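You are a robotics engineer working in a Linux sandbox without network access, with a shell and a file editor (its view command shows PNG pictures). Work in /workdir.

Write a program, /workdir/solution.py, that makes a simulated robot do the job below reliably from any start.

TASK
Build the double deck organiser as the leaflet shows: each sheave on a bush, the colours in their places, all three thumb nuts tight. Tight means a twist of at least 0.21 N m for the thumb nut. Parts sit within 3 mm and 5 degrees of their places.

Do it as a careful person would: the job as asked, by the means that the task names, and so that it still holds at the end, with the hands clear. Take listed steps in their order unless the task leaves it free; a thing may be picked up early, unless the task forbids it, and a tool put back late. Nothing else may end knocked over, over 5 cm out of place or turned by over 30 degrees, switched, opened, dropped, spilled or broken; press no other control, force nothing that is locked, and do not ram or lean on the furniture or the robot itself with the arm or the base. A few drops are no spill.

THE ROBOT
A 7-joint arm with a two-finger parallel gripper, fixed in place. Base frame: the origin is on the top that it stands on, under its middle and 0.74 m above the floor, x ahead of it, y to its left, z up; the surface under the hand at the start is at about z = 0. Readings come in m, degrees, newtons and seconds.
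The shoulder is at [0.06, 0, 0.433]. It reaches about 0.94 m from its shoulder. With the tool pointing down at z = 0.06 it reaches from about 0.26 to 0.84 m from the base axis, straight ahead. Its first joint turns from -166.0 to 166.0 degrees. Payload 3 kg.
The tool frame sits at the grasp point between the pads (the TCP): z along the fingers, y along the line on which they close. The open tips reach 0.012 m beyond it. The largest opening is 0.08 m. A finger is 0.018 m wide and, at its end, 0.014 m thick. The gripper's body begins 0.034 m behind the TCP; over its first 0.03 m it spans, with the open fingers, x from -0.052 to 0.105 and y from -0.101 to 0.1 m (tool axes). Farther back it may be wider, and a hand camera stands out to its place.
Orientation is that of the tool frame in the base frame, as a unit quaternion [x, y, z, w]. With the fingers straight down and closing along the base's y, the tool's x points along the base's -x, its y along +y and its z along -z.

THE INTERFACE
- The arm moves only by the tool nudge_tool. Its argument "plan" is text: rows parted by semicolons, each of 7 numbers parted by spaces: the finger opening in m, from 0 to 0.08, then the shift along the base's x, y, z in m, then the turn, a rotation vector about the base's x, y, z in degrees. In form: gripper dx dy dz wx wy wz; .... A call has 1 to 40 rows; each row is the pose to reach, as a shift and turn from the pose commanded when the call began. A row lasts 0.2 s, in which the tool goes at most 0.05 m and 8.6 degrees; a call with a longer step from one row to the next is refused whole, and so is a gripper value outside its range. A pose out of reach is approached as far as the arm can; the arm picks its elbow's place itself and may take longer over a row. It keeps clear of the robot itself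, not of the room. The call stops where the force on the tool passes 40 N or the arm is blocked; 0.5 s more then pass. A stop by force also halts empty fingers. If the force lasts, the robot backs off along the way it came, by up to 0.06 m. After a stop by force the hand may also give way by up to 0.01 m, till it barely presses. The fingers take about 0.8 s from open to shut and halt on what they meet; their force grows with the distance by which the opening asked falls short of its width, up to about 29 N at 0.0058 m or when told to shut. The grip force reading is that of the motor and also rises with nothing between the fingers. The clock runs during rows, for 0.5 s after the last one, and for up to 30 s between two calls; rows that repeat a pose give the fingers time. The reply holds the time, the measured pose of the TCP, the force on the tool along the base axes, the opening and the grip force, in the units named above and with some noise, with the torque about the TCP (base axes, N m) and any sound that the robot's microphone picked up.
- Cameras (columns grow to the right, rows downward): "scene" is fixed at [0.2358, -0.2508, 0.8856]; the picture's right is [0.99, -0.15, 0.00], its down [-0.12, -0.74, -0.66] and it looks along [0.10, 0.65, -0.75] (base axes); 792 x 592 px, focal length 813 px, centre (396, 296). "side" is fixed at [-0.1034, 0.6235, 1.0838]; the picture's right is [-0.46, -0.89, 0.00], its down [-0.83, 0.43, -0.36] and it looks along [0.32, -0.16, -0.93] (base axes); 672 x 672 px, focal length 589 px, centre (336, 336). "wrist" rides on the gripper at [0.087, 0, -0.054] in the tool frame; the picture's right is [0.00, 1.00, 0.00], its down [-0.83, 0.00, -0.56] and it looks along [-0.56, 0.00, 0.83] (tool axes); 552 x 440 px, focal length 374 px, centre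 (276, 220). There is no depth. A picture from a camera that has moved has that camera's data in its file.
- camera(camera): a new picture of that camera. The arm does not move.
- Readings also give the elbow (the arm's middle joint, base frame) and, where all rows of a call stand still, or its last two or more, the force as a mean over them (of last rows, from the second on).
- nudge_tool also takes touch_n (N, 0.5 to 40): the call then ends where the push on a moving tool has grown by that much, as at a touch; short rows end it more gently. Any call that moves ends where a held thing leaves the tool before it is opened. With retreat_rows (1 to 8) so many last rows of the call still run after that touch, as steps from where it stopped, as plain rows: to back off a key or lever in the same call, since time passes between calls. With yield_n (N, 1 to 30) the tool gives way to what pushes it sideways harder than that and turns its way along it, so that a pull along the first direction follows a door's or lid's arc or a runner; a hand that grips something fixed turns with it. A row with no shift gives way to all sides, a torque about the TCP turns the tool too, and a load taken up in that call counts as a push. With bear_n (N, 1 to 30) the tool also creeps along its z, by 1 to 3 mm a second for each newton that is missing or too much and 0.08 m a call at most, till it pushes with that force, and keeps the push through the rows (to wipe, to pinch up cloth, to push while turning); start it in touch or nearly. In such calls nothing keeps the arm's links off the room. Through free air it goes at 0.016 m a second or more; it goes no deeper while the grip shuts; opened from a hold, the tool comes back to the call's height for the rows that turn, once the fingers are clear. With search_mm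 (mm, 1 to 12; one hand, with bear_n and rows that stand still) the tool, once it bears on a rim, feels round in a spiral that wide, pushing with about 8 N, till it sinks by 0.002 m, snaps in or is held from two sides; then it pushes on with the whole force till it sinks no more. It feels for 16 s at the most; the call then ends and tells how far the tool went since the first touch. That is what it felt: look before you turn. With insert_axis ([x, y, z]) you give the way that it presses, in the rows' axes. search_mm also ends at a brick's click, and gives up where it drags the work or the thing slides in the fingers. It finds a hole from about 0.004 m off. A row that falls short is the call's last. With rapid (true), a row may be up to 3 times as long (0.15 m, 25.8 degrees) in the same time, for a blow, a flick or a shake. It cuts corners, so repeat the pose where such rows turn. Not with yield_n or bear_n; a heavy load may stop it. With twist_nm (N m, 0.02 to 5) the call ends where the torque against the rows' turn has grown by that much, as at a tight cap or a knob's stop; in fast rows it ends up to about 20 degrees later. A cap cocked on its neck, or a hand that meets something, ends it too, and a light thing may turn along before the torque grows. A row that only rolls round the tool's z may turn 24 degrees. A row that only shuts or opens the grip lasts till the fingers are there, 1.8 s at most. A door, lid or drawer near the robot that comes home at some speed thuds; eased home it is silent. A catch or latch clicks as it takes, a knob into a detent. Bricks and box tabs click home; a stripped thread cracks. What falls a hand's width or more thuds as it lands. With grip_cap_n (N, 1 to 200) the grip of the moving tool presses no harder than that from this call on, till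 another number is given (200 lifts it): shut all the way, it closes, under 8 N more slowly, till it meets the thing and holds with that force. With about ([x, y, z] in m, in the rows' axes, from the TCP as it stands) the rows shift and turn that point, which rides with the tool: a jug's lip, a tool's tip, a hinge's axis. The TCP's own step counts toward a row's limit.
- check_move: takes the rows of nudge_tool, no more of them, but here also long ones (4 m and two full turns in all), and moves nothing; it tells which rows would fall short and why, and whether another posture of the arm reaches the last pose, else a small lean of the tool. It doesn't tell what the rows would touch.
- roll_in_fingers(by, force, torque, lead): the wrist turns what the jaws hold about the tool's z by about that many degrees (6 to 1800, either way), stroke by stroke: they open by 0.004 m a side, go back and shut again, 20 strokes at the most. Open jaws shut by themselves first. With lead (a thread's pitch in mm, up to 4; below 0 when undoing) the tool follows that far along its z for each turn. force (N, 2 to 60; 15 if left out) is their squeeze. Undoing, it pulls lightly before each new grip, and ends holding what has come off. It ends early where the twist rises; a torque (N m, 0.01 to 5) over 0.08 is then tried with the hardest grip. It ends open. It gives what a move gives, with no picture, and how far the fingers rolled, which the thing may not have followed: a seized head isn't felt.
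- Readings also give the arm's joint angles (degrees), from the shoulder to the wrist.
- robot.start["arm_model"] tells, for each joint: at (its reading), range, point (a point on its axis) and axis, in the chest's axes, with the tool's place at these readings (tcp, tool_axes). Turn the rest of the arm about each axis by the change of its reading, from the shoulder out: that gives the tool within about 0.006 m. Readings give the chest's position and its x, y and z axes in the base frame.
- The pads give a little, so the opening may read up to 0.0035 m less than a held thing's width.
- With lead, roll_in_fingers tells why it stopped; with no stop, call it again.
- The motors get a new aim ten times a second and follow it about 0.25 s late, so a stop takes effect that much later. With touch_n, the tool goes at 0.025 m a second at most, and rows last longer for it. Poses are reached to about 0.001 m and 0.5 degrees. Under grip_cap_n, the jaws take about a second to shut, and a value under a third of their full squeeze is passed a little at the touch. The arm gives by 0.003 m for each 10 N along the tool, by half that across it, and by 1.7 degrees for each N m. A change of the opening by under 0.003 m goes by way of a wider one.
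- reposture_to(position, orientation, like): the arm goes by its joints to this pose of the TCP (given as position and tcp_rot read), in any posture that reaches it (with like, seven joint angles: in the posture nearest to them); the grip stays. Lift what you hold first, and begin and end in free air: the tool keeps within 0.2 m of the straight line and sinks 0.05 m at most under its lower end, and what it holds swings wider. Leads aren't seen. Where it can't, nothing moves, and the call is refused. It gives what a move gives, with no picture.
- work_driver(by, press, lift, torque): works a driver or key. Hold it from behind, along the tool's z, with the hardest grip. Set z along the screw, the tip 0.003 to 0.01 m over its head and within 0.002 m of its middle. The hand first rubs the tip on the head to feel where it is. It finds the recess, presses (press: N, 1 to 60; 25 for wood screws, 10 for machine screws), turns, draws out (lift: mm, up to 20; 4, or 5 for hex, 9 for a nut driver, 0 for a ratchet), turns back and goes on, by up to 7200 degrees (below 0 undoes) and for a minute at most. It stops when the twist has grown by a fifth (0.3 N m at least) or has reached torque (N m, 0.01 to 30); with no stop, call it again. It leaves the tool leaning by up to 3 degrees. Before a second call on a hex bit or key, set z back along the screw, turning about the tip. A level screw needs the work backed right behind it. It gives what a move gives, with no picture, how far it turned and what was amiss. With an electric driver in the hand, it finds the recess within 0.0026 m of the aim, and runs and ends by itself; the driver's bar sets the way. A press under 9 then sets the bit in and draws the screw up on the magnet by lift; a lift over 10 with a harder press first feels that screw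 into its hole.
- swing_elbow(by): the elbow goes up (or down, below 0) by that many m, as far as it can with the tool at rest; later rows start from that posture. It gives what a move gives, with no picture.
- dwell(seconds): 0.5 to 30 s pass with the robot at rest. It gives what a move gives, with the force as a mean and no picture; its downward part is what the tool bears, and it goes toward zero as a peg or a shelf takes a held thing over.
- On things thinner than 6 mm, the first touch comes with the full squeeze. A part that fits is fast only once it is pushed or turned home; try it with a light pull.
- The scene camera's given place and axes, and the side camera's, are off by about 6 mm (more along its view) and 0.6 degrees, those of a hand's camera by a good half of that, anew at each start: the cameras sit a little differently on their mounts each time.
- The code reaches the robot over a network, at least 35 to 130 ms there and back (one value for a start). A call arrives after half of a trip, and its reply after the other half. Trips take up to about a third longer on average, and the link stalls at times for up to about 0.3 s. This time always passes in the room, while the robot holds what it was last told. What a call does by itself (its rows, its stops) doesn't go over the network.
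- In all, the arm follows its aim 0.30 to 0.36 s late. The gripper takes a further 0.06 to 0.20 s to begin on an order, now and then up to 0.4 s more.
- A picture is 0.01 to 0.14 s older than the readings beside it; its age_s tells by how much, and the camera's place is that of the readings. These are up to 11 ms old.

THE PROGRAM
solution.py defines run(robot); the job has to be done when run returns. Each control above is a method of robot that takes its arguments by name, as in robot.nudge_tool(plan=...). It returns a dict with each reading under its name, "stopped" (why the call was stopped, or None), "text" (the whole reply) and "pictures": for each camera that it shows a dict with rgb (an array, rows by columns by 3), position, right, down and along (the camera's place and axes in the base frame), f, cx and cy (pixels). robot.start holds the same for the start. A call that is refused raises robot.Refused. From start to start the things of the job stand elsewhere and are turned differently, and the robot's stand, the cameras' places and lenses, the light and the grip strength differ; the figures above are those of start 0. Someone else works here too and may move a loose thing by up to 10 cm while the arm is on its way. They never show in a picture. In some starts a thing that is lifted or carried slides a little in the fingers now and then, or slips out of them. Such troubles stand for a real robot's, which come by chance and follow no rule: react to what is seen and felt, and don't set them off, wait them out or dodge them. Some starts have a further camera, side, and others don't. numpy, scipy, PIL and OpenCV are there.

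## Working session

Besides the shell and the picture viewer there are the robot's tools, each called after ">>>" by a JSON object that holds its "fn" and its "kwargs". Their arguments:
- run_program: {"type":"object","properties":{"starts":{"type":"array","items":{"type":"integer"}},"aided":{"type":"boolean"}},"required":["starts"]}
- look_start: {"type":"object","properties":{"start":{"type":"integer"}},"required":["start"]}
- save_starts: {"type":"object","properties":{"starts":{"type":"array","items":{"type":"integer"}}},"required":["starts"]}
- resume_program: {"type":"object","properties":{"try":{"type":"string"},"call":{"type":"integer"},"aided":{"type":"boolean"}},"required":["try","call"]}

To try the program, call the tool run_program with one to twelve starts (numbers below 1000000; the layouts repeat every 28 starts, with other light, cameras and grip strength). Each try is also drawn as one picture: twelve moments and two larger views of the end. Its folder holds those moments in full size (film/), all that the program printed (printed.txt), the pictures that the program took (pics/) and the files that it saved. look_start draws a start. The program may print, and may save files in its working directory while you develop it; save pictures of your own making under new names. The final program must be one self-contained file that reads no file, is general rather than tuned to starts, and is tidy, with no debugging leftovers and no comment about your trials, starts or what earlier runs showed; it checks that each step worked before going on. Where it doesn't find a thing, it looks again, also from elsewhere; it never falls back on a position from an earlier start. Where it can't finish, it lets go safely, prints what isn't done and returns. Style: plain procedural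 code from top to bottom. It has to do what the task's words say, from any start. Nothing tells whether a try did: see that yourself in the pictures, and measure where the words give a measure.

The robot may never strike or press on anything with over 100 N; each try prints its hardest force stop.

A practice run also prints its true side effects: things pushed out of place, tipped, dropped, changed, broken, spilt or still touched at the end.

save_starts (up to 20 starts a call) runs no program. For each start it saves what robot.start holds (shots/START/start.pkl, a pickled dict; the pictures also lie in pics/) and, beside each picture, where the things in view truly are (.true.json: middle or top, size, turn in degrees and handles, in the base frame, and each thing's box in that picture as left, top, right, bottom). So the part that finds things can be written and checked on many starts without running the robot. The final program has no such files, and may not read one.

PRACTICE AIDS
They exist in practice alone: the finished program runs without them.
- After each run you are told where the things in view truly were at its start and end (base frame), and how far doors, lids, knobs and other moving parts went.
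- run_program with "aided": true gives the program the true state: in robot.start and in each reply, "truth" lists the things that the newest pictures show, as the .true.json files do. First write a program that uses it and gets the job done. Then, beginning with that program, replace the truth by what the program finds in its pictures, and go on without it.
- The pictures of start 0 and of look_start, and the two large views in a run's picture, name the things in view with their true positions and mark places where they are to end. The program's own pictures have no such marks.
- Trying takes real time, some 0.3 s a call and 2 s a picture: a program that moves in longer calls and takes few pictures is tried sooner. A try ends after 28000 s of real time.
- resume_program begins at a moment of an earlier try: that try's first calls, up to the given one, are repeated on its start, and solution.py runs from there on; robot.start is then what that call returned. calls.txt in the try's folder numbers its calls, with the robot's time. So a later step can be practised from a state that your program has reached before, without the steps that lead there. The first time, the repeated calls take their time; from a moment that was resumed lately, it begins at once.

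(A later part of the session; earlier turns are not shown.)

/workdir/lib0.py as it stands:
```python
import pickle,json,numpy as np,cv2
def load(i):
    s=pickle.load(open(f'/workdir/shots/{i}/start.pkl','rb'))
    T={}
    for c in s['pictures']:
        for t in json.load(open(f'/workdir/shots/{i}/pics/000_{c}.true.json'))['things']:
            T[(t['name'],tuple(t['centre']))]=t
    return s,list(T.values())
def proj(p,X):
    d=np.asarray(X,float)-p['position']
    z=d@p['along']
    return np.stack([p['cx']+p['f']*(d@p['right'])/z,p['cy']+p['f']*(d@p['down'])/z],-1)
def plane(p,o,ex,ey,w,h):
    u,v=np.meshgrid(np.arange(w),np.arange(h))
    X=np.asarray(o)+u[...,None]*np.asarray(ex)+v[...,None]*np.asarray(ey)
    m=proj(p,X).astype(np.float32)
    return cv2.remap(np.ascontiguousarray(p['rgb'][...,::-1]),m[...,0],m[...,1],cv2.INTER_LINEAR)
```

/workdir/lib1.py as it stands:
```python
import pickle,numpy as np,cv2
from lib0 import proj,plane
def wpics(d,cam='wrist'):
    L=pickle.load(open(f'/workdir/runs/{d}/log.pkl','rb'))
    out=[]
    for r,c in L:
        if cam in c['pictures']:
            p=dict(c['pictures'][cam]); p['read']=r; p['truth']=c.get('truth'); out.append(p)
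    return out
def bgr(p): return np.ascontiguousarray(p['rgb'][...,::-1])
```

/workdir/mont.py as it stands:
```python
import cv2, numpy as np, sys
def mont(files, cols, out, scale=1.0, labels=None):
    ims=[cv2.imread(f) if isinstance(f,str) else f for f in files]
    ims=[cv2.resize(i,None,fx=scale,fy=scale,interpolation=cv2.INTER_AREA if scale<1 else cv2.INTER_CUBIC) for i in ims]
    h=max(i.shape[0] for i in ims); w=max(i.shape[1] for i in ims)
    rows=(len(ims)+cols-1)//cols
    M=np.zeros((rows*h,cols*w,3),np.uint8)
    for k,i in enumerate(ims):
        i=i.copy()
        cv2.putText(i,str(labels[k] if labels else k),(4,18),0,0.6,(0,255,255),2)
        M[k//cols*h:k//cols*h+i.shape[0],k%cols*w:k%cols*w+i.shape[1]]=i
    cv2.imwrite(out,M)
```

>>> {"fn": "resume_program", "kwargs": {"try": "010_start1", "call": 181, "aided": true}}

```text
start 1: the program ran to its end; ended at 884 s after 58 calls; force stops 7, the hardest at 56 N; side effects: none; picture: runs/011_start1/film.png
truly, at the start (base frame, m): axle bush middle [0.03, 0.427, 0.008], turned -16.0 degrees; red sheave middle [0.085, 0.32, 0.007], turned 130.0 degrees; axle bush middle [0.124, 0.539, 0.008], turned -1.0 degrees; white sheave middle [0.246, 0.279, 0.007], turned 9.0 degrees; axle bush middle [0.414, 0.254, 0.008], turned 2.0 degrees; green sheave middle [0.17, 0.244, 0.007], turned -68.0 degrees; middle plate middle [0.188, 0.425, 0.017], turned -90.0 degrees; axle bush middle [0.021, 0.545, 0.008], turned -73.0 degrees; yellow sheave middle [0.272, 0.158, 0.007], turned -90.0 degrees; axle bush middle [0.09, 0.404, 0.008], turned -51.0 degrees; blue sheave middle [0.321, 0.243, 0.007], turned 14.0 degrees; axle bush middle [0.27, 0.55, 0.008], turned 123.0 degrees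; black sheave middle [0.531, 0.132, 0.007], turned 81.0 degrees; cover plate middle [0.262, 0.425, 0.017], turned -90.0 degrees; thumb nut middle [0.395, 0.644, 0.008], turned -132.0 degrees; thumb nut middle [0.092, 0.676, 0.008], turned 96.0 degrees
truly, at the end (base frame, m): axle bush middle [0.375, 0.487, 0.03], turned -16.0 degrees; red sheave middle [0.085, 0.32, 0.007], turned 130.0 degrees; axle bush middle [0.375, 0.425, 0.03], turned 0.0 degrees; white sheave middle [0.377, 0.424, 0.038], turned 10.0 degrees; axle bush middle [0.375, 0.363, 0.03], turned 6.0 degrees; green sheave middle [0.314, 0.336, 0.015], turned -69.0 degrees; middle plate middle [0.142, 0.425, 0.01], turned -90.0 degrees; axle bush middle [0.021, 0.545, 0.008], turned -73.0 degrees; yellow sheave middle [0.272, 0.158, 0.007], turned -90.0 degrees; axle bush middle [0.09, 0.404, 0.008], turned -51.0 degrees; blue sheave middle [0.321, 0.243, 0.007], turned 14.0 degrees; axle bush middle [0.27, 0.55, 0.008], turned 123.0 degrees; black sheave middle [0.531, 0.132, 0.007], turned 81.0 degrees; cover plate middle [0.262, 0.425, 0.017], turned -90.0 degrees; thumb nut middle [0.375, 0.487, 0.071], turned -134.0 degrees; thumb nut middle [0.375, 0.425, 0.071], turned -72.0 degrees
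```

```bash
cd /workdir; grep -vE '^(chest|elbow|joint a)' runs/011_start1/log.txt | cut -c1-330 | grep -vE '^(over|lift|carry|above| err)' | awk '/^clock|^position|^force|^ft_t|^opening|^gripper_f|^tcp_rot/{printf "%s | ",$0;next}{print}' | cut -c1-600 | head -70
```

```text
down err [-0.3  1.  -0.1] cmd [-1.3  0.2  0.1] 300.8 [0.3947, 0.645, 0.0139] [-0.706, 0.708, -0.001, 0.001] F [-0.1, -1.1, 0.3] [0.01, 0.01, 0.03] o 0.0481 0.1 None
grip 302.8 [0.3944, 0.6449, 0.0145] [-0.706, 0.708, -0.001, 0.001] F [-0.7, 0.3, 0.5] [0.02, 0.01, 0.01] o 0.0267 28.5 None
fine err [-0.3  0.3 -0.9] cmd [-1.  -0.6 -1.7] 310.2 [0.3747, 0.4882, 0.0951] [0.709, -0.705, 0.002, -0.003] F [-0.4, 0.0, -0.4] [-0.03, 0.0, -0.04] o 0.0267 28.9 None
insert err [ 0.1 -0.2 16. ] cmd [-0.9 -0.8 14.3] 311.8 [0.3751, 0.4877, 0.086] [0.708, -0.706, 0.0, -0.002] F [-0.7, -0.3, 0.0] [0.05, 0.09, -0.01] o 0.0267 28.8 stopped in row 4: the force on the tool changed by as much as was asked; the commanded pose now lies on the row's line, as far along as the tool got
clock: 311.8 | position: [0.3751, 0.4877, 0.086] | tcp_rot: [0.708, -0.706, 0.0, -0.002] | force: [-0.7, -0.3, 0.0] | ft_torque: [0.05, 0.09, -0.01] | opening: 0.0267 | gripper_force: 28.8 | joints allow a turn about the tool's z of: [190.0, -220.0]
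stops so far: 8, the hardest at 56 N
stopped in row 4: the force on the tool changed by as much as was asked; the commanded pose now lies on the row's line, as far along as the tool got
search err [ 0.   0.  -0.1] cmd [-0.9 -0.8 14.2] 317.6 [0.3751, 0.4877, 0.0859] [0.71, -0.704, -0.002, -0.002] F [1.2, 1.7, 0.8] [-0.02, -0.01, 0.02] o 0.0267 29.2 stopped in row 4: it sank and bears again, or is held from two sides; the commanded pose is now the measured one
clock: 317.6 | position: [0.3751, 0.4877, 0.0859] | tcp_rot: [0.71, -0.704, -0.002, -0.002] | force: [1.2, 1.7, 0.8] | mean force: [-0.98, -0.14, 7.13]
ft_torque: [-0.02, -0.01, 0.02] | opening: 0.0267 | gripper_force: 29.2 | joints allow a turn about the tool's z of: [190.0, -220.0]
the tool went since the first touch: [0.0, 0.0, -0.0001]
stops so far: 8, the hardest at 56 N
stopped in row 4: it sank and bears again, or is held from two sides; the commanded pose is now the measured one
clock: 384.8 | position: [0.3751, 0.4867, 0.0823] | tcp_rot: [0.639, 0.769, 0.005, 0.001] | force: [0.4, -1.2, 0.5] | mean force: [-0.02, -0.04, -0.3]
ft_torque: [0.02, 0.02, 0.02] | opening: 0.0418 | gripper_force: 0.1 | stops so far: 8, the hardest at 56 N
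fingers rolled: 1070.0
strokes: 7
clock: 449.6 | position: [0.375, 0.487, 0.0793] | tcp_rot: [0.639, 0.769, 0.0, 0.001] | force: [-0.1, -1.0, -0.2] | mean force: [0.14, 0.19, 0.14]
ft_torque: [-0.01, 0.0, 0.0] | opening: 0.0418 | gripper_force: 0.1 | stops so far: 8, the hardest at 56 N
fingers rolled: 900.0
strokes: 6
clock: 500.1 | position: [0.375, 0.4869, 0.0794] | tcp_rot: [-0.655, 0.756, -0.002, -0.002] | force: [-0.7, 0.2, 0.5] | mean force: [-0.05, 0.03, -0.2]
ft_torque: [0.0, 0.04, -0.03] | opening: 0.0423 | gripper_force: 0.0 | stops so far: 8, the hardest at 56 N
fingers rolled: 368.0
strokes: 5
stopped: it turns too hard, or the strokes slip, at about 0.29 N m
up err [ 1.1 -0.7  1.7] cmd [ 0.1 -2.3  9.4] 501.3 [0.3761, 0.4872, 0.1217] [-0.705, 0.709, -0.002, 0.001] F [0.5, 1.0, -0.3] [0.01, -0.01, -0.01] o 0.0502 0.1 None
down err [-0.2 -0.2  0.6] cmd [-2.3 -1.   7.1] 508.5 [0.0918, 0.6758, 0.0146] [0.708, -0.706, -0.001, 0.001] F [0.6, -0.4, 0.2] [-0.02, -0.01, -0.01] o 0.048 0.1 None
grip 509.8 [0.0918, 0.6758, 0.0145] [0.708, -0.706, -0.001, 0.0] F [-0.7, -0.2, 0.3] [-0.02, -0.02, 0.02] o 0.0272 28.9 None
fine err [-0.4 -1.3  0.3] cmd [-1.2 -1.5  7.7] 519.4 [0.3746, 0.4235, 0.0963] [0.709, -0.705, 0.0, 0.0] F [-0.4, 0.0, -0.7] [-0.03, 0.02, 0.0] o 0.0272 28.7 None
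insert err [ 0.8 -0.7 21. ] cmd [-0.4 -2.2 28.7] 520.9 [0.3758, 0.4241, 0.091] [0.709, -0.705, -0.001, -0.001] F [-2.2, 0.2, -0.4] [-0.03, -0.02, 0.04] o 0.0273 28.8 stopped in row 3: the force on the tool changed by as much as was asked; the commanded pose now lies on the row's line, as far along as the tool got
clock: 520.9 | position: [0.3758, 0.4241, 0.091] | tcp_rot: [0.709, -0.705, -0.001, -0.001] | force: [-2.2, 0.2, -0.4] | ft_torque: [-0.03, -0.02, 0.04] | opening: 0.0273 | gripper_force: 28.8 | joints allow a turn about the tool's z of: [200.0, -220.0]
stops so far: 8, the hardest at 56 N
stopped in row 3: the force on the tool changed by as much as was asked; the commanded pose now lies on the row's line, as far along as the tool got
clock: 587.2 | position: [0.3749, 0.4249, 0.0881] | tcp_rot: [0.704, 0.71, 0.007, -0.001] | force: [0.6, -0.5, -0.3] | mean force: [-0.14, 0.16, -0.01]
ft_torque: [-0.02, 0.03, -0.01] | opening: 0.043 | gripper_force: 0.1 | stops so far: 8, the hardest at 56 N
fingers rolled: 1080.0
strokes: 7
clock: 652.2 | position: [0.3748, 0.4245, 0.0844] | tcp_rot: [0.706, 0.708, 0.01, 0.0] | force: [0.1, -0.4, 0.5] | mean force: [-0.14, 0.05, -0.1]
ft_torque: [0.0, -0.01, -0.02] | opening: 0.042 | gripper_force: 0.1 | stops so far: 8, the hardest at 56 N
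fingers rolled: 900.0
strokes: 6
clock: 689.8 | position: [0.3748, 0.4249, 0.0822] | tcp_rot: [0.464, 0.886, 0.006, 0.001] | force: [0.1, -0.3, 0.1] | mean force: [-0.02, 0.06, 0.05]
ft_torque: [-0.01, 0.0, -0.01] | opening: 0.0419 | gripper_force: 0.1 | stops so far: 8, the hardest at 56 N
fingers rolled: 325.0
strokes: 4
stopped: the twist at the wrist rose to the torque asked for
up err [-0.2 -0.5  0.6] cmd [-1.6 -1.9 20.5] 696.2 [0.3748, 0.4243, 0.1206] [-0.706, 0.708, 0.001, 0.001] F [0.4, -0.4, 0.0] [-0.01, 0.0, 0.02] o 0.0497 0.1 None
down err [0.  0.9 0.5] cmd [-2.  -0.4 18.4] 702.4 [0.254, 0.6079, 0.0145] [-0.705, 0.709, -0.002, 0.002] F [-0.6, 1.0, 0.6] [-0.01, 0.01, -0.01] o 0.0478 0.1 None
grip 703.5 [0.254, 0.6079, 0.0145] [-0.705, 0.709, -0.002, 0.002] F [0.1, -0.7, -0.4] [0.01, -0.04, 0.0] o 0.0268 28.7 None
fine err [-1.1  0.2 -0.1] cmd [-2.1 -1.3 19.1] 711.9 [0.3739, 0.3641, 0.0959] [-0.705, 0.709, -0.001, 0.003] F [-0.3, -0.7, -0.7] [-0.01, 0.0, -0.02] o 0.0268 29.2 None
insert err [ 0.1  0.2 15.8] cmd [-2.  -1.1 34.9] 713.6 [0.3751, 0.3641, 0.0858] [-0.706, 0.708, 0.001, 0.002] F [-0.1, 1.1, 1.4] [0.0, 0.02, 0.01] o 0.0268 29.4 stopped in row 4: the force on the tool changed by as much as was asked; the commanded pose now lies on the row's line, as far along as the tool got
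clock: 713.6 | position: [0.3751, 0.3641, 0.0858] | tcp_rot: [-0.706, 0.708, 0.001, 0.002] | force: [-0.1, 1.1, 1.4] | ft_torque: [0.0, 0.02, 0.01] | opening: 0.0268 | gripper_force: 29.4 | joints allow a turn about the tool's z of: [210.0, -220.0]
stops so far: 8, the hardest at 56 N
stopped in row 4: the force on the tool changed by as much as was asked; the commanded pose now lies on the row's line, as far along as the tool got
clock: 748.2 | position: [0.3747, 0.3633, 0.086] | tcp_rot: [0.905, -0.425, 0.002, 0.001] | force: [-0.3, 0.2, 0.7] | mean force: [-0.18, -0.16, 0.06]
ft_torque: [0.01, 0.02, 0.0] | opening: 0.0424 | gripper_force: 0.0 | stops so far: 8, the hardest at 56 N
fingers rolled: -400.0
strokes: 4
clock: 816.0 | position: [0.3753, 0.3635, 0.0831] | tcp_rot: [0.768, 0.64, -0.001, -0.007] | force: [0.1, -0.2, -0.5] | mean force: [0.09, 0.33, -0.09]
ft_torque: [0.02, -0.02, 0.0] | opening: 0.0427 | gripper_force: 0.0 | stops so far: 8, the hardest at 56 N
fingers rolled: 1130.0
strokes: 7
clock: 881.0 | position: [0.3751, 0.3627, 0.0799] | tcp_rot: [0.77, 0.638, 0.005, -0.006] | force: [-0.2, -0.9, 0.1] | mean force: [-0.05, 0.15, 0.2]
ft_torque: [0.01, -0.02, 0.0] | opening: 0.0418 | gripper_force: 0.0 | stops so far: 8, the hardest at 56 N
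fingers rolled: 900.0
strokes: 6
up err [  0.5  -1.1 -33.9] cmd [-1.5 -3.6 -4.9] 883.5 [0.3755, 0.3628, 0.0861] [0.879, 0.476, 0.003, -0.005] F [0.2, -1.3, -0.7] [0.02, -0.01, 0.01] o 0.0495 0.1 None
```

```bash
cd /workdir
cat > t.py <<'E'
from lib1 import *
from mont import mont
P=wpics('006_start7')[:7]+wpics('006_start13')[:5]
mont([bgr(p) for p in P],4,'v/a.png',0.8)
E
python t.py
```

```text
(no output)
```

View /workdir/v/a.png

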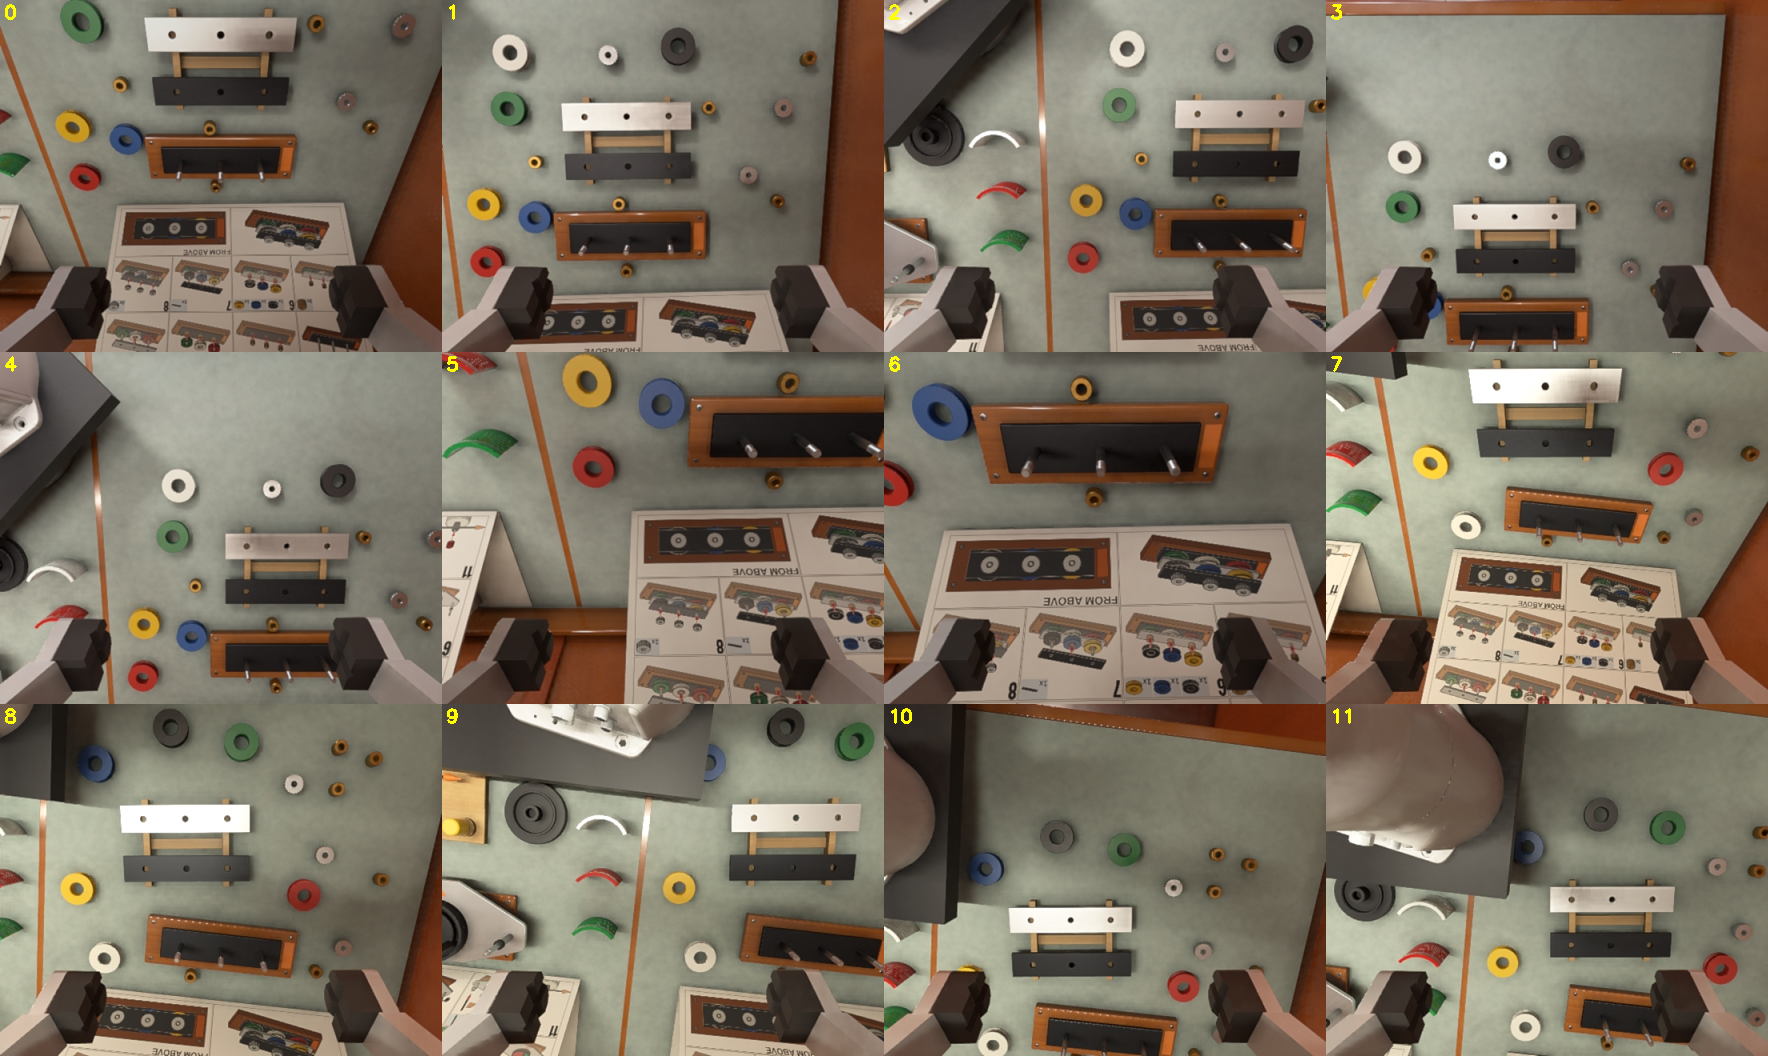

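```bash
cd /workdir; mkdir -p src; cat > src/a_head.py <<'E'
"""Build the double deck organiser: bushes, sheaves, two plates and three thumb nuts.

The wrist camera finds the base, the parts and what stands in the way. Each part is
looked at closely, gripped, felt onto its stud and checked before the next one.
Lengths are in metres and angles in degrees. A pose is (x, y, z, yaw, tilt): the tool
points down, turned by yaw, and leans by tilt about the line on which the fingers close.
"""
import cv2
import numpy as np
from scipy import ndimage
from scipy.optimize import least_squares, linear_sum_assignment
from scipy.spatial.transform import Rotation

UP = np.array([0.0, 0.0, 1.0])

# The base, in its own frame: x along the studs toward the orange label.
WOOD = (0.119, 0.039, 0.015)  # half length, half width, top
BED = (0.095, 0.024, 0.022)
LABEL_X = 0.108
STUDS = (0.062, 0.0, -0.062)
STUD_TOP = 0.080

CAMERA_IN_TOOL = np.array([0.0866, 0.0, -0.0532])
CAMERA_AXES = np.array([[0.0, -0.8262, -0.5634], [1.0, 0.0, 0.0], [0.0, -0.5634, 0.8262]])
YAW_RANGE = (-100.0, 190.0)  # what the last joint allows, counted from the tool's bearing
E
cat > src/b_move.py <<'E'


# ---------------------------------------------------------------- moving the arm

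def turn_z(angle):
    return Rotation.from_euler("z", angle, degrees=True).as_matrix()


def tool_axes(pose):
    """Rotation matrix of the tool at a pose, or matrices at an array of poses."""
    angles = np.asarray(pose)[..., 3:5] + [0.0, 180.0]
    return Rotation.from_euler("ZY", angles, degrees=True).as_matrix()


def bearing(point):
    return np.degrees(np.arctan2(point[1], point[0]))


def wrap(angle):
    return (angle + 180.0) % 360.0 - 180.0


def yaw_within_range(yaw, point):
    """The same yaw, counted so that the last joint stays nearest to its middle."""
    middle = bearing(point) + np.mean(YAW_RANGE)
    return middle + wrap(yaw - middle)


def shifted(pose, shift):
    return np.r_[pose[:3] + shift, pose[3:]]


def measured_axes(job):
    return Rotation.from_quat(job["reading"]["tcp_rot"]).as_matrix()


def adopt_measured_pose(job):
    """After a stop the commanded pose is no longer the one asked for."""
    reading = job["reading"]
    axes = measured_axes(job)
    yaw = bearing(axes[:, 1]) - 90.0
    by_joint = bearing(reading["position"]) - reading["joint angles"][6]
    tilt = np.degrees(np.arctan2(axes[2, 0], -axes[2, 2]))
    job["pose"] = np.r_[reading["position"], by_joint + wrap(yaw - by_joint), tilt]
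    job["axes"] = axes
    job["settled"] = 1


def between(start, goal, shares):
    """Poses on the way from start to goal; long ways bend round the robot's stand."""
    shares = np.asarray(shares)[:, None]
    poses = start + shares * (goal - start)
    ends = np.array([[np.hypot(*p[:2]), np.radians(bearing(p))] for p in (start, goal)])
    if abs(ends[1, 1] - ends[0, 1]) > 0.35:
        radius, angle = (ends[0] + shares * (ends[1] - ends[0])).T
        poses[:, 0], poses[:, 1] = radius * np.cos(angle), radius * np.sin(angle)
    return poses


def plan_text(job, poses):
    turns = Rotation.from_matrix(tool_axes(poses) @ job["axes"].T).as_rotvec(degrees=True)
    rows = np.column_stack([np.full(len(poses), job["opening"]), poses[:, :3] - job["pose"][:3], turns])
    return ";".join(" ".join(f"{value:.5f}" for value in row) for row in rows)


def send(job, poses, **options):
    """Run one call of rows. True if it ran to its end."""
    reading = job["robot"].nudge_tool(plan=plan_text(job, poses), **options)
    job["reading"] = reading
    miss = np.array(reading["position"]) - poses[-1, :3]
    if reading["stopped"] or "out of reach" in reading["text"]:
        adopt_measured_pose(job)
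        return False
    moved = np.linalg.norm(poses[-1] - job["pose"]) > 1e-6
    job["pose"], job["axes"] = poses[-1].copy(), tool_axes(poses[-1])
    if moved and np.linalg.norm(reading["force"]) < 3.0 and np.linalg.norm(miss) < 0.008:
        job["settled"] = min(job["settled"] + 1, 6)
        job["pose"][:3] += miss / job["settled"]
    return True


def move(job, goal, step=0.04, **options):
    """Go to a pose, starting and ending softly. True if nothing stopped the arm."""
    start = job["pose"].copy()
    way = between(start, goal, np.linspace(0, 1, 9))
    length = np.linalg.norm(np.diff(way[:, :3], axis=0), axis=1).max() * 8
    turn = np.linalg.norm(goal[3:] - start[3:])
    count = int(max(2, np.ceil(1.5 * max(length / step, turn / 7.5))))
    shares = np.arange(1, count + 1) / count
    poses = between(start, goal, shares ** 2 * (3 - 2 * shares))
    calls = int(np.ceil(max(count / 38, turn / 110)))
    return all(send(job, rows, **options) for rows in np.array_split(poses, calls))


def set_fingers(job, opening):
    job["opening"] = opening
    send(job, job["pose"][None])
    return job["reading"]["opening"]


def reachable(job, waypoints):
    """Ask the arm whether it can follow these poses from where it is."""
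    ends = [job["pose"], *waypoints]
    poses = []
    for start, goal in zip(ends, ends[1:]):
        count = 1 + int(max(np.linalg.norm(goal[:3] - start[:3]) / 0.15, abs(goal[3] - start[3]) / 50))
        poses.extend(between(start, goal, np.arange(1, count + 1) / count))
    return "would fall short" not in job["robot"].check_move(plan=plan_text(job, np.array(poses)))
E
cat > src/c_pic.py <<'E'


# ---------------------------------------------------------------- pictures

def take_view(job):
    """A wrist picture with the tool's pose; the lower corners show only the fingers."""
    picture = job["robot"].camera(camera="wrist")["pictures"]["wrist"]
    axes = np.column_stack([picture["right"], picture["down"], picture["along"]])
    rgb = np.ascontiguousarray(picture["rgb"])
    height, width = rgb.shape[:2]
    rows, columns = np.mgrid[:height, :width]
    gap = 0.27 * width * job["reading"]["opening"] / 0.08 - 0.05 * width
    fingers = (rows > 0.70 * height) & (abs(columns - picture["cx"]) > gap)
    view = {"rgb": rgb, "f": picture["f"], "centre": np.array([picture["cx"], picture["cy"]]),
            "tcp": np.array(job["reading"]["position"]), "free": ~fingers,
            "tool": Rotation.from_matrix(axes @ CAMERA_AXES.T).as_matrix()}
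    return place_camera(view, job["mount"])


def place_camera(view, mount):
    """Set the camera's place and axes from the tool's pose and the mount's error."""
    view["eye"] = view["tcp"] + view["tool"] @ (CAMERA_IN_TOOL + mount[:3])
    view["axes"] = view["tool"] @ CAMERA_AXES @ cv2.Rodrigues(np.array(mount[3:6]))[0]
    return view


def project(view, points):
    local = (points - view["eye"]) @ view["axes"]
    return view["centre"] + view["f"] * local[..., :2] / np.maximum(local[..., 2:], 1e-4)


def rays(view, pixels):
    local = np.column_stack([(pixels - view["centre"]) / view["f"], np.ones(len(pixels))])
    return local @ view["axes"].T / np.linalg.norm(local, axis=1)[:, None]


def sample(image, pixels):
    """Values of an image at a two-dimensional array of pixels; zero outside it."""
    pixels = np.clip(pixels, -9.0, 9999.0).astype(np.float32)
    return cv2.remap(image.astype(np.float32, copy=False), pixels, None, cv2.INTER_LINEAR)


def level_grid(centre, half, cell, height, yaw=0.0):
    """Points of a level grid, rows along its y and columns along its x."""
    counts = np.round(np.broadcast_to(half, 2) / cell)
    x, y = np.meshgrid(*(np.arange(-n, n + 1) * cell for n in counts))
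    return np.dstack([x, y, np.zeros_like(x)]) @ turn_z(yaw).T + [centre[0], centre[1], height]


def from_above(view, grid):
    """The picture laid onto a grid, and where on the grid it shows anything."""
    pixels = project(view, grid)
    return sample(view["rgb"], pixels), sample(view["free"], pixels) > 0.99


def redness(rgb):
    return (rgb[..., 0] - rgb[..., 1]) / (rgb[..., 0] + rgb[..., 1] + 20.0)


def box_mean(image, half, cell):
    size = tuple(2 * int(round(h / cell)) + 1 for h in half)
    return cv2.blur(image, size, borderType=cv2.BORDER_CONSTANT), size[0] * size[1]


def band_mean(image, inner, outer, cell):
    (a, small), (b, large) = box_mean(image, inner, cell), box_mean(image, outer, cell)
    return (b * large - a * small) / (large - small)


def spot_base(view, centre, half, yaws, cell):
    """Best match for a dark bed in a wooden frame: (score, x, y, yaw)."""
    best = (-1.0, 0.0, 0.0, 0.0)
    for yaw in yaws:
        grid = level_grid(centre, half, cell, 0.018, yaw)
        rgb, seen = from_above(view, grid)
        if not seen.any():
            continue
        grey = rgb.mean(axis=2)
        wood = np.clip((redness(rgb) - np.median(redness(rgb)[seen]).clip(0, 0.06) - 0.08) / 0.1, 0, 1) * seen
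        dark = np.clip((0.75 - grey / np.percentile(grey[seen], 70)) / 0.25, 0, 1) * (1 - wood) * seen
        score = (band_mean(wood, (0.098, 0.027), (0.117, 0.037), cell)
                 * box_mean(dark, (0.092, 0.021), cell)[0] ** 0.5
                 * (1 - band_mean(np.maximum(wood, ~seen), (0.122, 0.043), (0.134, 0.055), cell)))
        row, column = np.unravel_index(np.nanargmax(np.nan_to_num(score)), score.shape)
        best = max(best, (float(score[row, column]), *grid[row, column, :2], yaw))
    return best
E
cat > t.py <<'E'
exec(open('src/a_head.py').read()+open('src/b_move.py').read()+open('src/c_pic.py').read())
from lib0 import load
import time
print(tool_axes([0,0,0,30,20]).round(3)); print((Rotation.from_euler('z',30,degrees=True)*Rotation.from_euler('y',20,degrees=True)*Rotation.from_quat([0,1,0,0])).as_matrix().round(3))
for i in range(28):
    s,T=load(i); o=[]
    if i==0: p=s['pictures']['wrist']; print((Rotation.from_quat(s['tcp_rot']).as_matrix().T@np.column_stack([p['right'],p['down'],p['along']])).round(4))
    c=[t['centre'] for t in T if t['name']=='cover plate']
    for k,p in s['pictures'].items():
        v={'rgb':p['rgb'],'f':p['f'],'centre':np.array([p['cx'],p['cy']]),'eye':np.array(p['position']),'axes':np.column_stack([p['right'],p['down'],p['along']]),'free':np.ones(p['rgb'].shape[:2],bool)}
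        if k=='wrist': continue
        b=spot_base(v,(0,0),0.8,range(0,180,6),0.004); o.append((k,np.round(b,3).tolist()))
    print(i,np.round(s['position'],2),round(bearing(s['position'])),round(s['joint angles'][6]),c[0][:2] if c else None,round(bearing(c[0])) if c else None,o)
E
time python t.py 2>&1 | grep -v Warn
```

```text
[[-0.814 -0.5   -0.296]
 [-0.47   0.866 -0.171]
 [ 0.342  0.    -0.94 ]]
[[-0.814 -0.5   -0.296]
 [-0.47   0.866 -0.171]
 [ 0.342  0.    -0.94 ]]
[[ 9.000e-04 -8.261e-01 -5.635e-01]
 [ 1.000e+00  1.200e-03 -1.000e-04]
 [ 8.000e-04 -5.635e-01  8.261e-01]]
0 [-0.02  0.45  0.31] 93 97 [0.264, 0.5] 62 [('scene', [0.918, 0.384, 0.412, 90.0]), ('side', [0.927, 0.372, 0.436, 90.0])]
1 [0.19 0.45 0.32] 67 74 [0.262, 0.425] 58 [('scene', [0.888, 0.376, 0.428, 90.0]), ('side', [0.405, 0.38, 0.42, 90.0])]
2 [ 0.47 -0.1   0.27] -12 -6 [0.539, 0.169] 17 [('scene', [0.807, 0.56, 0.03, 42.0]), ('side', [0.862, 0.566, 0.047, 42.0])]
3 [0.48 0.02 0.3 ] 3 3 [0.498, 0.117] 13 [('scene', [0.703, 0.557, 0.039, 42.0]), ('side', [0.609, 0.574, 0.032, 42.0])]
4 [0.01 0.53 0.37] 89 95 [0.268, 0.424] 58 [('scene', [0.905, 0.376, 0.428, 90.0]), ('side', [0.956, 0.376, 0.428, 90.0])]
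5 [0.21 0.43 0.28] 64 71 [0.262, 0.375] 55 [('scene', [0.927, 0.364, 0.368, 90.0]), ('side', [0.343, -0.156, 0.32, 90.0])]
6 [0.26 0.33 0.34] 52 58 [0.279, 0.473] 59 [('scene', [0.9, 0.364, 0.436, 90.0]), ('side', [0.551, 0.384, 0.436, 90.0])]
7 [-0.14 -0.38  0.3 ] -110 -117 [0.115, -0.486] -77 [('scene', [0.856, 0.027, -0.574, 138.0]), ('side', [0.572, 0.026, -0.557, 138.0])]
8 [0.43 0.31 0.28] 36 40 [0.271, 0.44] 58 [('scene', [0.887, 0.372, 0.428, 90.0]), ('side', [0.928, 0.376, 0.42, 90.0])]
9 [0.32 0.32 0.31] 45 50 [0.444, 0.043] 6 [('scene', [0.847, 0.492, -0.034, 48.0]), ('side', [0.678, 0.477, -0.039, 42.0])]
10 [0.09 0.37 0.37] 76 81 [0.212, 0.425] 63 [('scene', [0.886, 0.328, 0.416, 90.0]), ('side', [0.496, 0.328, 0.42, 90.0])]
11 [0.49 0.1  0.28] 12 13 [0.261, 0.452] 60 [('scene', [0.818, 0.36, 0.436, 90.0]), ('side', [0.962, 0.384, 0.424, 90.0])]
12 [0.33 0.27 0.36] 39 43 [0.26, 0.43] 59 [('scene', [0.933, 0.364, 0.428, 90.0]), ('side', [0.912, 0.368, 0.432, 90.0])]
13 [ 0.24 -0.41  0.36] -59 -66 [0.308, -0.204] -34 [('scene', [0.816, 0.38, -0.32, 0.0]), ('side', [0.706, 0.38, -0.32, 0.0])]
14 [0.44 0.21 0.37] 25 28 [0.281, 0.409] 56 [('scene', [0.827, 0.368, 0.416, 90.0]), ('side', [0.967, 0.376, 0.428, 90.0])]
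15 [0.47 0.31 0.28] 33 37 [0.486, 0.115] 13 [('scene', [0.722, 0.579, 0.032, 42.0]), ('side', [0.532, 0.559, 0.029, 48.0])]
16 [0.29 0.31 0.31] 48 53 [0.483, 0.101] 12 [('scene', [0.835, 0.564, 0.047, 48.0]), ('side', [0.848, 0.574, 0.027, 42.0])]
17 [0.11 0.43 0.35] 76 82 [0.266, 0.481] 61 [('scene', [0.923, 0.356, 0.432, 90.0]), ('side', [0.809, 0.376, 0.424, 90.0])]
18 [0.38 0.36 0.29] 44 49 [0.262, 0.425] 58 [('scene', [0.865, 0.36, 0.424, 90.0]), ('side', [0.542, 0.368, 0.42, 90.0])]
19 [0.42 0.11 0.37] 14 20 [0.513, 0.133] 15 [('scene', [0.709, 0.559, 0.035, 48.0]), ('side', [0.675, 0.568, 0.038, 42.0])]
20 [0.21 0.41 0.34] 62 69 [0.268, 0.438] 59 [('scene', [0.934, 0.372, 0.42, 90.0]), ('side', [0.474, 0.372, 0.428, 90.0])]
21 [ 0.28 -0.46  0.3 ] -59 -64 [0.098, -0.475] -78 [('scene', [0.871, 0.027, -0.568, 132.0]), ('side', [0.648, 0.052, -0.569, 138.0])]
22 [0.16 0.44 0.29] 70 77 [0.262, 0.425] 58 [('scene', [0.903, 0.372, 0.432, 90.0]), ('side', [0.888, 0.38, 0.42, 90.0])]
23 [0.44 0.21 0.32] 26 29 [0.504, 0.105] 12 [('scene', [0.699, 0.557, 0.039, 42.0]), ('side', [0.487, 0.565, 0.03, 48.0])]
24 [0.18 0.46 0.33] 69 76 [0.262, 0.425] 58 [('scene', [0.687, 0.384, 0.408, 90.0]), ('side', [0.678, 0.38, 0.42, 90.0])]
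25 [ 0.12 -0.48  0.32] -76 -83 [0.413, -0.268] -33 [('scene', [0.923, 0.404, -0.376, 0.0]), ('side', [0.937, 0.428, -0.368, 0.0])]
26 [ 0.21 -0.41  0.38] -63 -70 [0.419, -0.261] -32 [('scene', [0.822, 0.432, -0.38, 0.0]), ('side', [0.901, 0.42, -0.372, 0.0])]
27 [0.12 0.44 0.29] 75 82 [0.228, 0.439] 63 [('scene', [0.901, 0.372, 0.424, 90.0]), ('side', [0.946, 0.38, 0.432, 90.0])]
real	1m18.557s
user	1m19.145s
sys	0m6.554s
```

```bash
cd /workdir; cat > src/g_survey.py <<'E'


# ---------------------------------------------------------------- looking round

def viewpoint(target, height, yaw, tilt):
    """The pose at which the camera, at this height, has the target in mid-picture."""
    axes = tool_axes([0, 0, 0, yaw, tilt])
    along = axes @ CAMERA_AXES[:, 2]
    eye = np.r_[target[:2], 0.0] + along * height / along[2]
    place = eye - axes @ CAMERA_IN_TOOL
    return np.r_[place, yaw_within_range(yaw, place), tilt]


def locate_base(job):
    """Rough place and line of the base, seen from close to the robot: (x, y, yaw)."""
    here = job["pose"]
    hints = [(0.0, *here[:2], 0.0)]
    for name, picture in job["reading"]["pictures"].items():
        if name != "wrist":
            view = {"rgb": picture["rgb"], "f": picture["f"], "centre": np.array([picture["cx"], picture["cy"]]),
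                    "eye": np.array(picture["position"]), "free": np.ones(picture["rgb"].shape[:2], bool),
                    "axes": np.column_stack([picture["right"], picture["down"], picture["along"]])}
            hints.append(spot_base(view, (0, 0), 0.8, range(0, 180, 9), 0.005))
    first = bearing(max(hints)[1:3])
    move(job, np.r_[here[:2], max(here[2], HIGH), here[3:]])
    move(job, np.r_[turn_z(bearing(here)) @ [NEAR, 0, HIGH], here[3:]])
    for swing in (0, 35, -35, 70, -70, 105, -105, 140, -140):
        angle = wrap(first + swing)
        pose = np.r_[turn_z(angle) @ [NEAR, 0, HIGH], angle, 5.0]
        if not (reachable(job, [pose]) and move(job, pose)):
            continue
        view = take_view(job)
        score, x, y, yaw = spot_base(view, turn_z(angle) @ [0.55, 0, 0], 0.42, range(0, 180, 6), 0.004)
        if score > 0.5:
            return np.array(spot_base(view, (x, y), 0.16, yaw + np.arange(-5, 6), 0.001)[1:])
    return None


def survey(job, base, looks):
    """Take pictures round the base. A look is (along, across, height, yaw, tilt), with
    along, across and yaw counted away from the robot."""
    along = turn_z(base[2])[:, 0]
    across = np.cross(UP, along)
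    along, across = (axis * np.copysign(1.0, axis[:2] @ base[:2]) for axis in (along, across))
    hand = np.cross(across, along)[2]
    views = []
    for a, b, height, yaw, tilt in looks:
        pose = viewpoint(np.r_[base[:2], 0.0] + a * along + b * across, height, bearing(across) + hand * yaw, tilt)
        if reachable(job, [pose]) and move(job, pose):
            views.append(take_view(job))
    return views
E
cat >> src/a_head.py <<'E'
HIGH, NEAR = 0.40, 0.36  # height and radius at which the arm may swing before it knows the room

WIDE_LOOKS = ((-0.36, 0.13, 0.45, -25, 5), (-0.28, 0.06, 0.46, -10, 20), (-0.12, -0.19, 0.46, 0, 25),
              (0.10, -0.20, 0.46, 0, 25), (0.10, 0.03, 0.46, 0, 25), (-0.12, 0.03, 0.46, 0, 25),
              (0.0, 0.17, 0.44, 10, 0), (0.14, -0.16, 0.45, 90, 12), (-0.04, -0.16, 0.46, 175, 15),
              (0.14, 0.0, 0.45, 80, 12))
CLOSE_LOOKS = ((0.0, 0.0, 0.30, 90, 15), (-0.02, 0.0, 0.22, 90, 10), (0.0, 0.0, 0.22, 45, 5),
               (0.0, 0.0, 0.24, 0, 25), (0.0, 0.0, 0.22, -40, 5))
E
cat > src/z_collect.py <<'E'


def run(robot):
    import pickle
    job = {"robot": robot, "reading": robot.start, "opening": 0.08, "mount": np.zeros(6)}
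    adopt_measured_pose(job)
    base = locate_base(job)
    wide = survey(job, base, WIDE_LOOKS)
    close = survey(job, base, CLOSE_LOOKS)
    print(np.round(base, 3), len(wide), len(close))
    pickle.dump((base, wide, close), open("views.pkl", "wb"))
E
cat src/a_head.py src/b_move.py src/c_pic.py src/g_survey.py src/z_collect.py > solution.py; df -h /workdir | tail -1
```

```text
/dev/vda        252G  1.9G   80G   3% /
```

>>> {"fn": "run_program", "kwargs": {"starts": [0,13,21]}}

```text
start 0: the program ran to its end; ended at 55 s after 50 calls; force stops 0; side effects: none; picture: runs/012_start0/film.png
truly, at the start (base frame, m): axle bush middle [0.061, 0.574, 0.008], turned 21.0 degrees; red sheave middle [0.236, 0.342, 0.007], turned -104.0 degrees; axle bush middle [0.335, 0.692, 0.008], turned -141.0 degrees; white sheave middle [0.529, 0.153, 0.007], turned 35.0 degrees; axle bush middle [0.436, 0.439, 0.008], turned 156.0 degrees; green sheave middle [0.065, 0.437, 0.007], turned 167.0 degrees; middle plate middle [0.19, 0.501, 0.017], turned -90.0 degrees; axle bush middle [0.39, 0.678, 0.008], turned 3.0 degrees; yellow sheave middle [0.226, 0.195, 0.007], turned -13.0 degrees; axle bush middle [0.205, 0.664, 0.008], turned 20.0 degrees; blue sheave middle [0.337, 0.225, 0.007], turned 124.0 degrees; axle bush middle [0.396, 0.627, 0.008], turned -69.0 degrees; black sheave middle [0.14, 0.304, 0.007], turned -123.0 degrees; cover plate middle [0.264, 0.5, 0.017], turned -90.0 degrees; thumb nut middle [0.284, 0.668, 0.008], turned 70.0 degrees; thumb nut middle [0.413, 0.251, 0.008], turned -103.0 degrees
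truly, at the end (base frame, m): axle bush middle [0.061, 0.574, 0.008], turned 21.0 degrees; red sheave middle [0.236, 0.342, 0.007], turned -104.0 degrees; axle bush middle [0.335, 0.692, 0.008], turned -141.0 degrees; white sheave middle [0.529, 0.153, 0.007], turned 35.0 degrees; axle bush middle [0.436, 0.439, 0.008], turned 156.0 degrees; green sheave middle [0.065, 0.437, 0.007], turned 167.0 degrees; middle plate middle [0.19, 0.501, 0.017], turned -90.0 degrees; axle bush middle [0.39, 0.678, 0.008], turned 3.0 degrees; yellow sheave middle [0.226, 0.195, 0.007], turned -13.0 degrees; axle bush middle [0.205, 0.664, 0.008], turned 20.0 degrees; blue sheave middle [0.337, 0.225, 0.007], turned 124.0 degrees; axle bush middle [0.396, 0.627, 0.008], turned -69.0 degrees; black sheave middle [0.14, 0.304, 0.007], turned -123.0 degrees; cover plate middle [0.264, 0.5, 0.017], turned -90.0 degrees; thumb nut middle [0.284, 0.668, 0.008], turned 70.0 degrees; thumb nut middle [0.413, 0.251, 0.008], turned -103.0 degrees
[ 0.376  0.427 90.   ] 10 5

start 13: the program ran to its end; ended at 56 s after 50 calls; force stops 0; side effects: none; picture: runs/012_start13/film.png
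truly, at the start (base frame, m): axle bush middle [0.535, -0.35, 0.008], turned 24.0 degrees; red sheave middle [0.495, -0.226, 0.007], turned 89.0 degrees; axle bush middle [0.564, -0.013, 0.008], turned 150.0 degrees; white sheave middle [0.191, -0.366, 0.007], turned -148.0 degrees; axle bush middle [0.517, -0.062, 0.008], turned 107.0 degrees; green sheave middle [0.368, -0.013, 0.007], turned -57.0 degrees; middle plate middle [0.299, -0.131, 0.017], turned -173.0 degrees; axle bush middle [0.511, -0.003, 0.008], turned -124.0 degrees; yellow sheave middle [0.142, -0.257, 0.007], turned -166.0 degrees; axle bush middle [0.61, -0.187, 0.008], turned 115.0 degrees; blue sheave middle [0.161, -0.068, 0.007], turned 177.0 degrees; axle bush middle [0.332, -0.382, 0.008], turned -169.0 degrees; black sheave middle [0.265, -0.006, 0.007], turned 72.0 degrees; cover plate middle [0.308, -0.204, 0.017], turned -173.0 degrees; thumb nut middle [0.57, -0.303, 0.008], turned 104.0 degrees; thumb nut middle [0.515, -0.16, 0.008], turned 82.0 degrees
truly, at the end (base frame, m): axle bush middle [0.535, -0.35, 0.008], turned 24.0 degrees; red sheave middle [0.495, -0.226, 0.007], turned 89.0 degrees; axle bush middle [0.564, -0.013, 0.008], turned 150.0 degrees; white sheave middle [0.191, -0.366, 0.007], turned -148.0 degrees; axle bush middle [0.517, -0.062, 0.008], turned 107.0 degrees; green sheave middle [0.368, -0.013, 0.007], turned -57.0 degrees; middle plate middle [0.299, -0.131, 0.017], turned -173.0 degrees; axle bush middle [0.511, -0.003, 0.008], turned -124.0 degrees; yellow sheave middle [0.142, -0.257, 0.007], turned -166.0 degrees; axle bush middle [0.61, -0.187, 0.008], turned 115.0 degrees; blue sheave middle [0.161, -0.068, 0.007], turned 177.0 degrees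; axle bush middle [0.332, -0.382, 0.008], turned -169.0 degrees; black sheave middle [0.265, -0.006, 0.007], turned 72.0 degrees; cover plate middle [0.308, -0.204, 0.017], turned -173.0 degrees; thumb nut middle [0.57, -0.303, 0.008], turned 104.0 degrees; thumb nut middle [0.515, -0.16, 0.008], turned 82.0 degrees
[ 0.371 -0.325  0.   ] 10 5

start 21: the program ran to its end; ended at 58 s after 50 calls; force stops 0; side effects: none; picture: runs/012_start21/film.png
truly, at the start (base frame, m): axle bush middle [0.332, -0.611, 0.008], turned -108.0 degrees; red sheave middle [0.035, -0.329, 0.007], turned -44.0 degrees; axle bush middle [0.265, -0.577, 0.008], turned -161.0 degrees; white sheave middle [0.177, -0.334, 0.007], turned 137.0 degrees; axle bush middle [0.233, -0.365, 0.008], turned 52.0 degrees; green sheave middle [0.007, -0.242, 0.007], turned 147.0 degrees; middle plate middle [0.156, -0.429, 0.017], turned 128.0 degrees; axle bush middle [0.332, -0.438, 0.008], turned 120.0 degrees; yellow sheave middle [-0.062, -0.3, 0.007], turned 131.0 degrees; axle bush middle [0.278, -0.402, 0.008], turned 62.0 degrees; blue sheave middle [-0.101, -0.406, 0.007], turned -88.0 degrees; axle bush middle [0.258, -0.676, 0.008], turned 77.0 degrees; black sheave middle [0.128, -0.231, 0.007], turned 159.0 degrees; cover plate middle [0.098, -0.475, 0.017], turned 128.0 degrees; thumb nut middle [0.176, -0.667, 0.008], turned -42.0 degrees; thumb nut middle [0.299, -0.536, 0.008], turned 180.0 degrees
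truly, at the end (base frame, m): axle bush middle [0.332, -0.611, 0.008], turned -108.0 degrees; red sheave middle [0.035, -0.329, 0.007], turned -44.0 degrees; axle bush middle [0.265, -0.577, 0.008], turned -161.0 degrees; white sheave middle [0.177, -0.334, 0.007], turned 137.0 degrees; axle bush middle [0.233, -0.365, 0.008], turned 52.0 degrees; green sheave middle [0.007, -0.242, 0.007], turned 147.0 degrees; middle plate middle [0.156, -0.429, 0.017], turned 128.0 degrees; axle bush middle [0.332, -0.438, 0.008], turned 120.0 degrees; yellow sheave middle [-0.062, -0.3, 0.007], turned 131.0 degrees; axle bush middle [0.278, -0.402, 0.008], turned 62.0 degrees; blue sheave middle [-0.101, -0.406, 0.007], turned -88.0 degrees; axle bush middle [0.258, -0.676, 0.008], turned 77.0 degrees; black sheave middle [0.128, -0.231, 0.007], turned 159.0 degrees; cover plate middle [0.098, -0.475, 0.017], turned 128.0 degrees; thumb nut middle [0.176, -0.667, 0.008], turned -42.0 degrees; thumb nut middle [0.299, -0.536, 0.008], turned 180.0 degrees
[ 3.10e-02 -5.63e-01  1.35e+02] 10 5
```

```bash
cd /workdir; cat > t.py <<'E'
import pickle
from mont import mont
b,w,c=pickle.load(open('runs/012_start21/views.pkl','rb'))
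mont([v['rgb'][...,::-1] for v in w+c],5,'v/a.png',0.62)
E
python t.py
```

```text
(no output)
```

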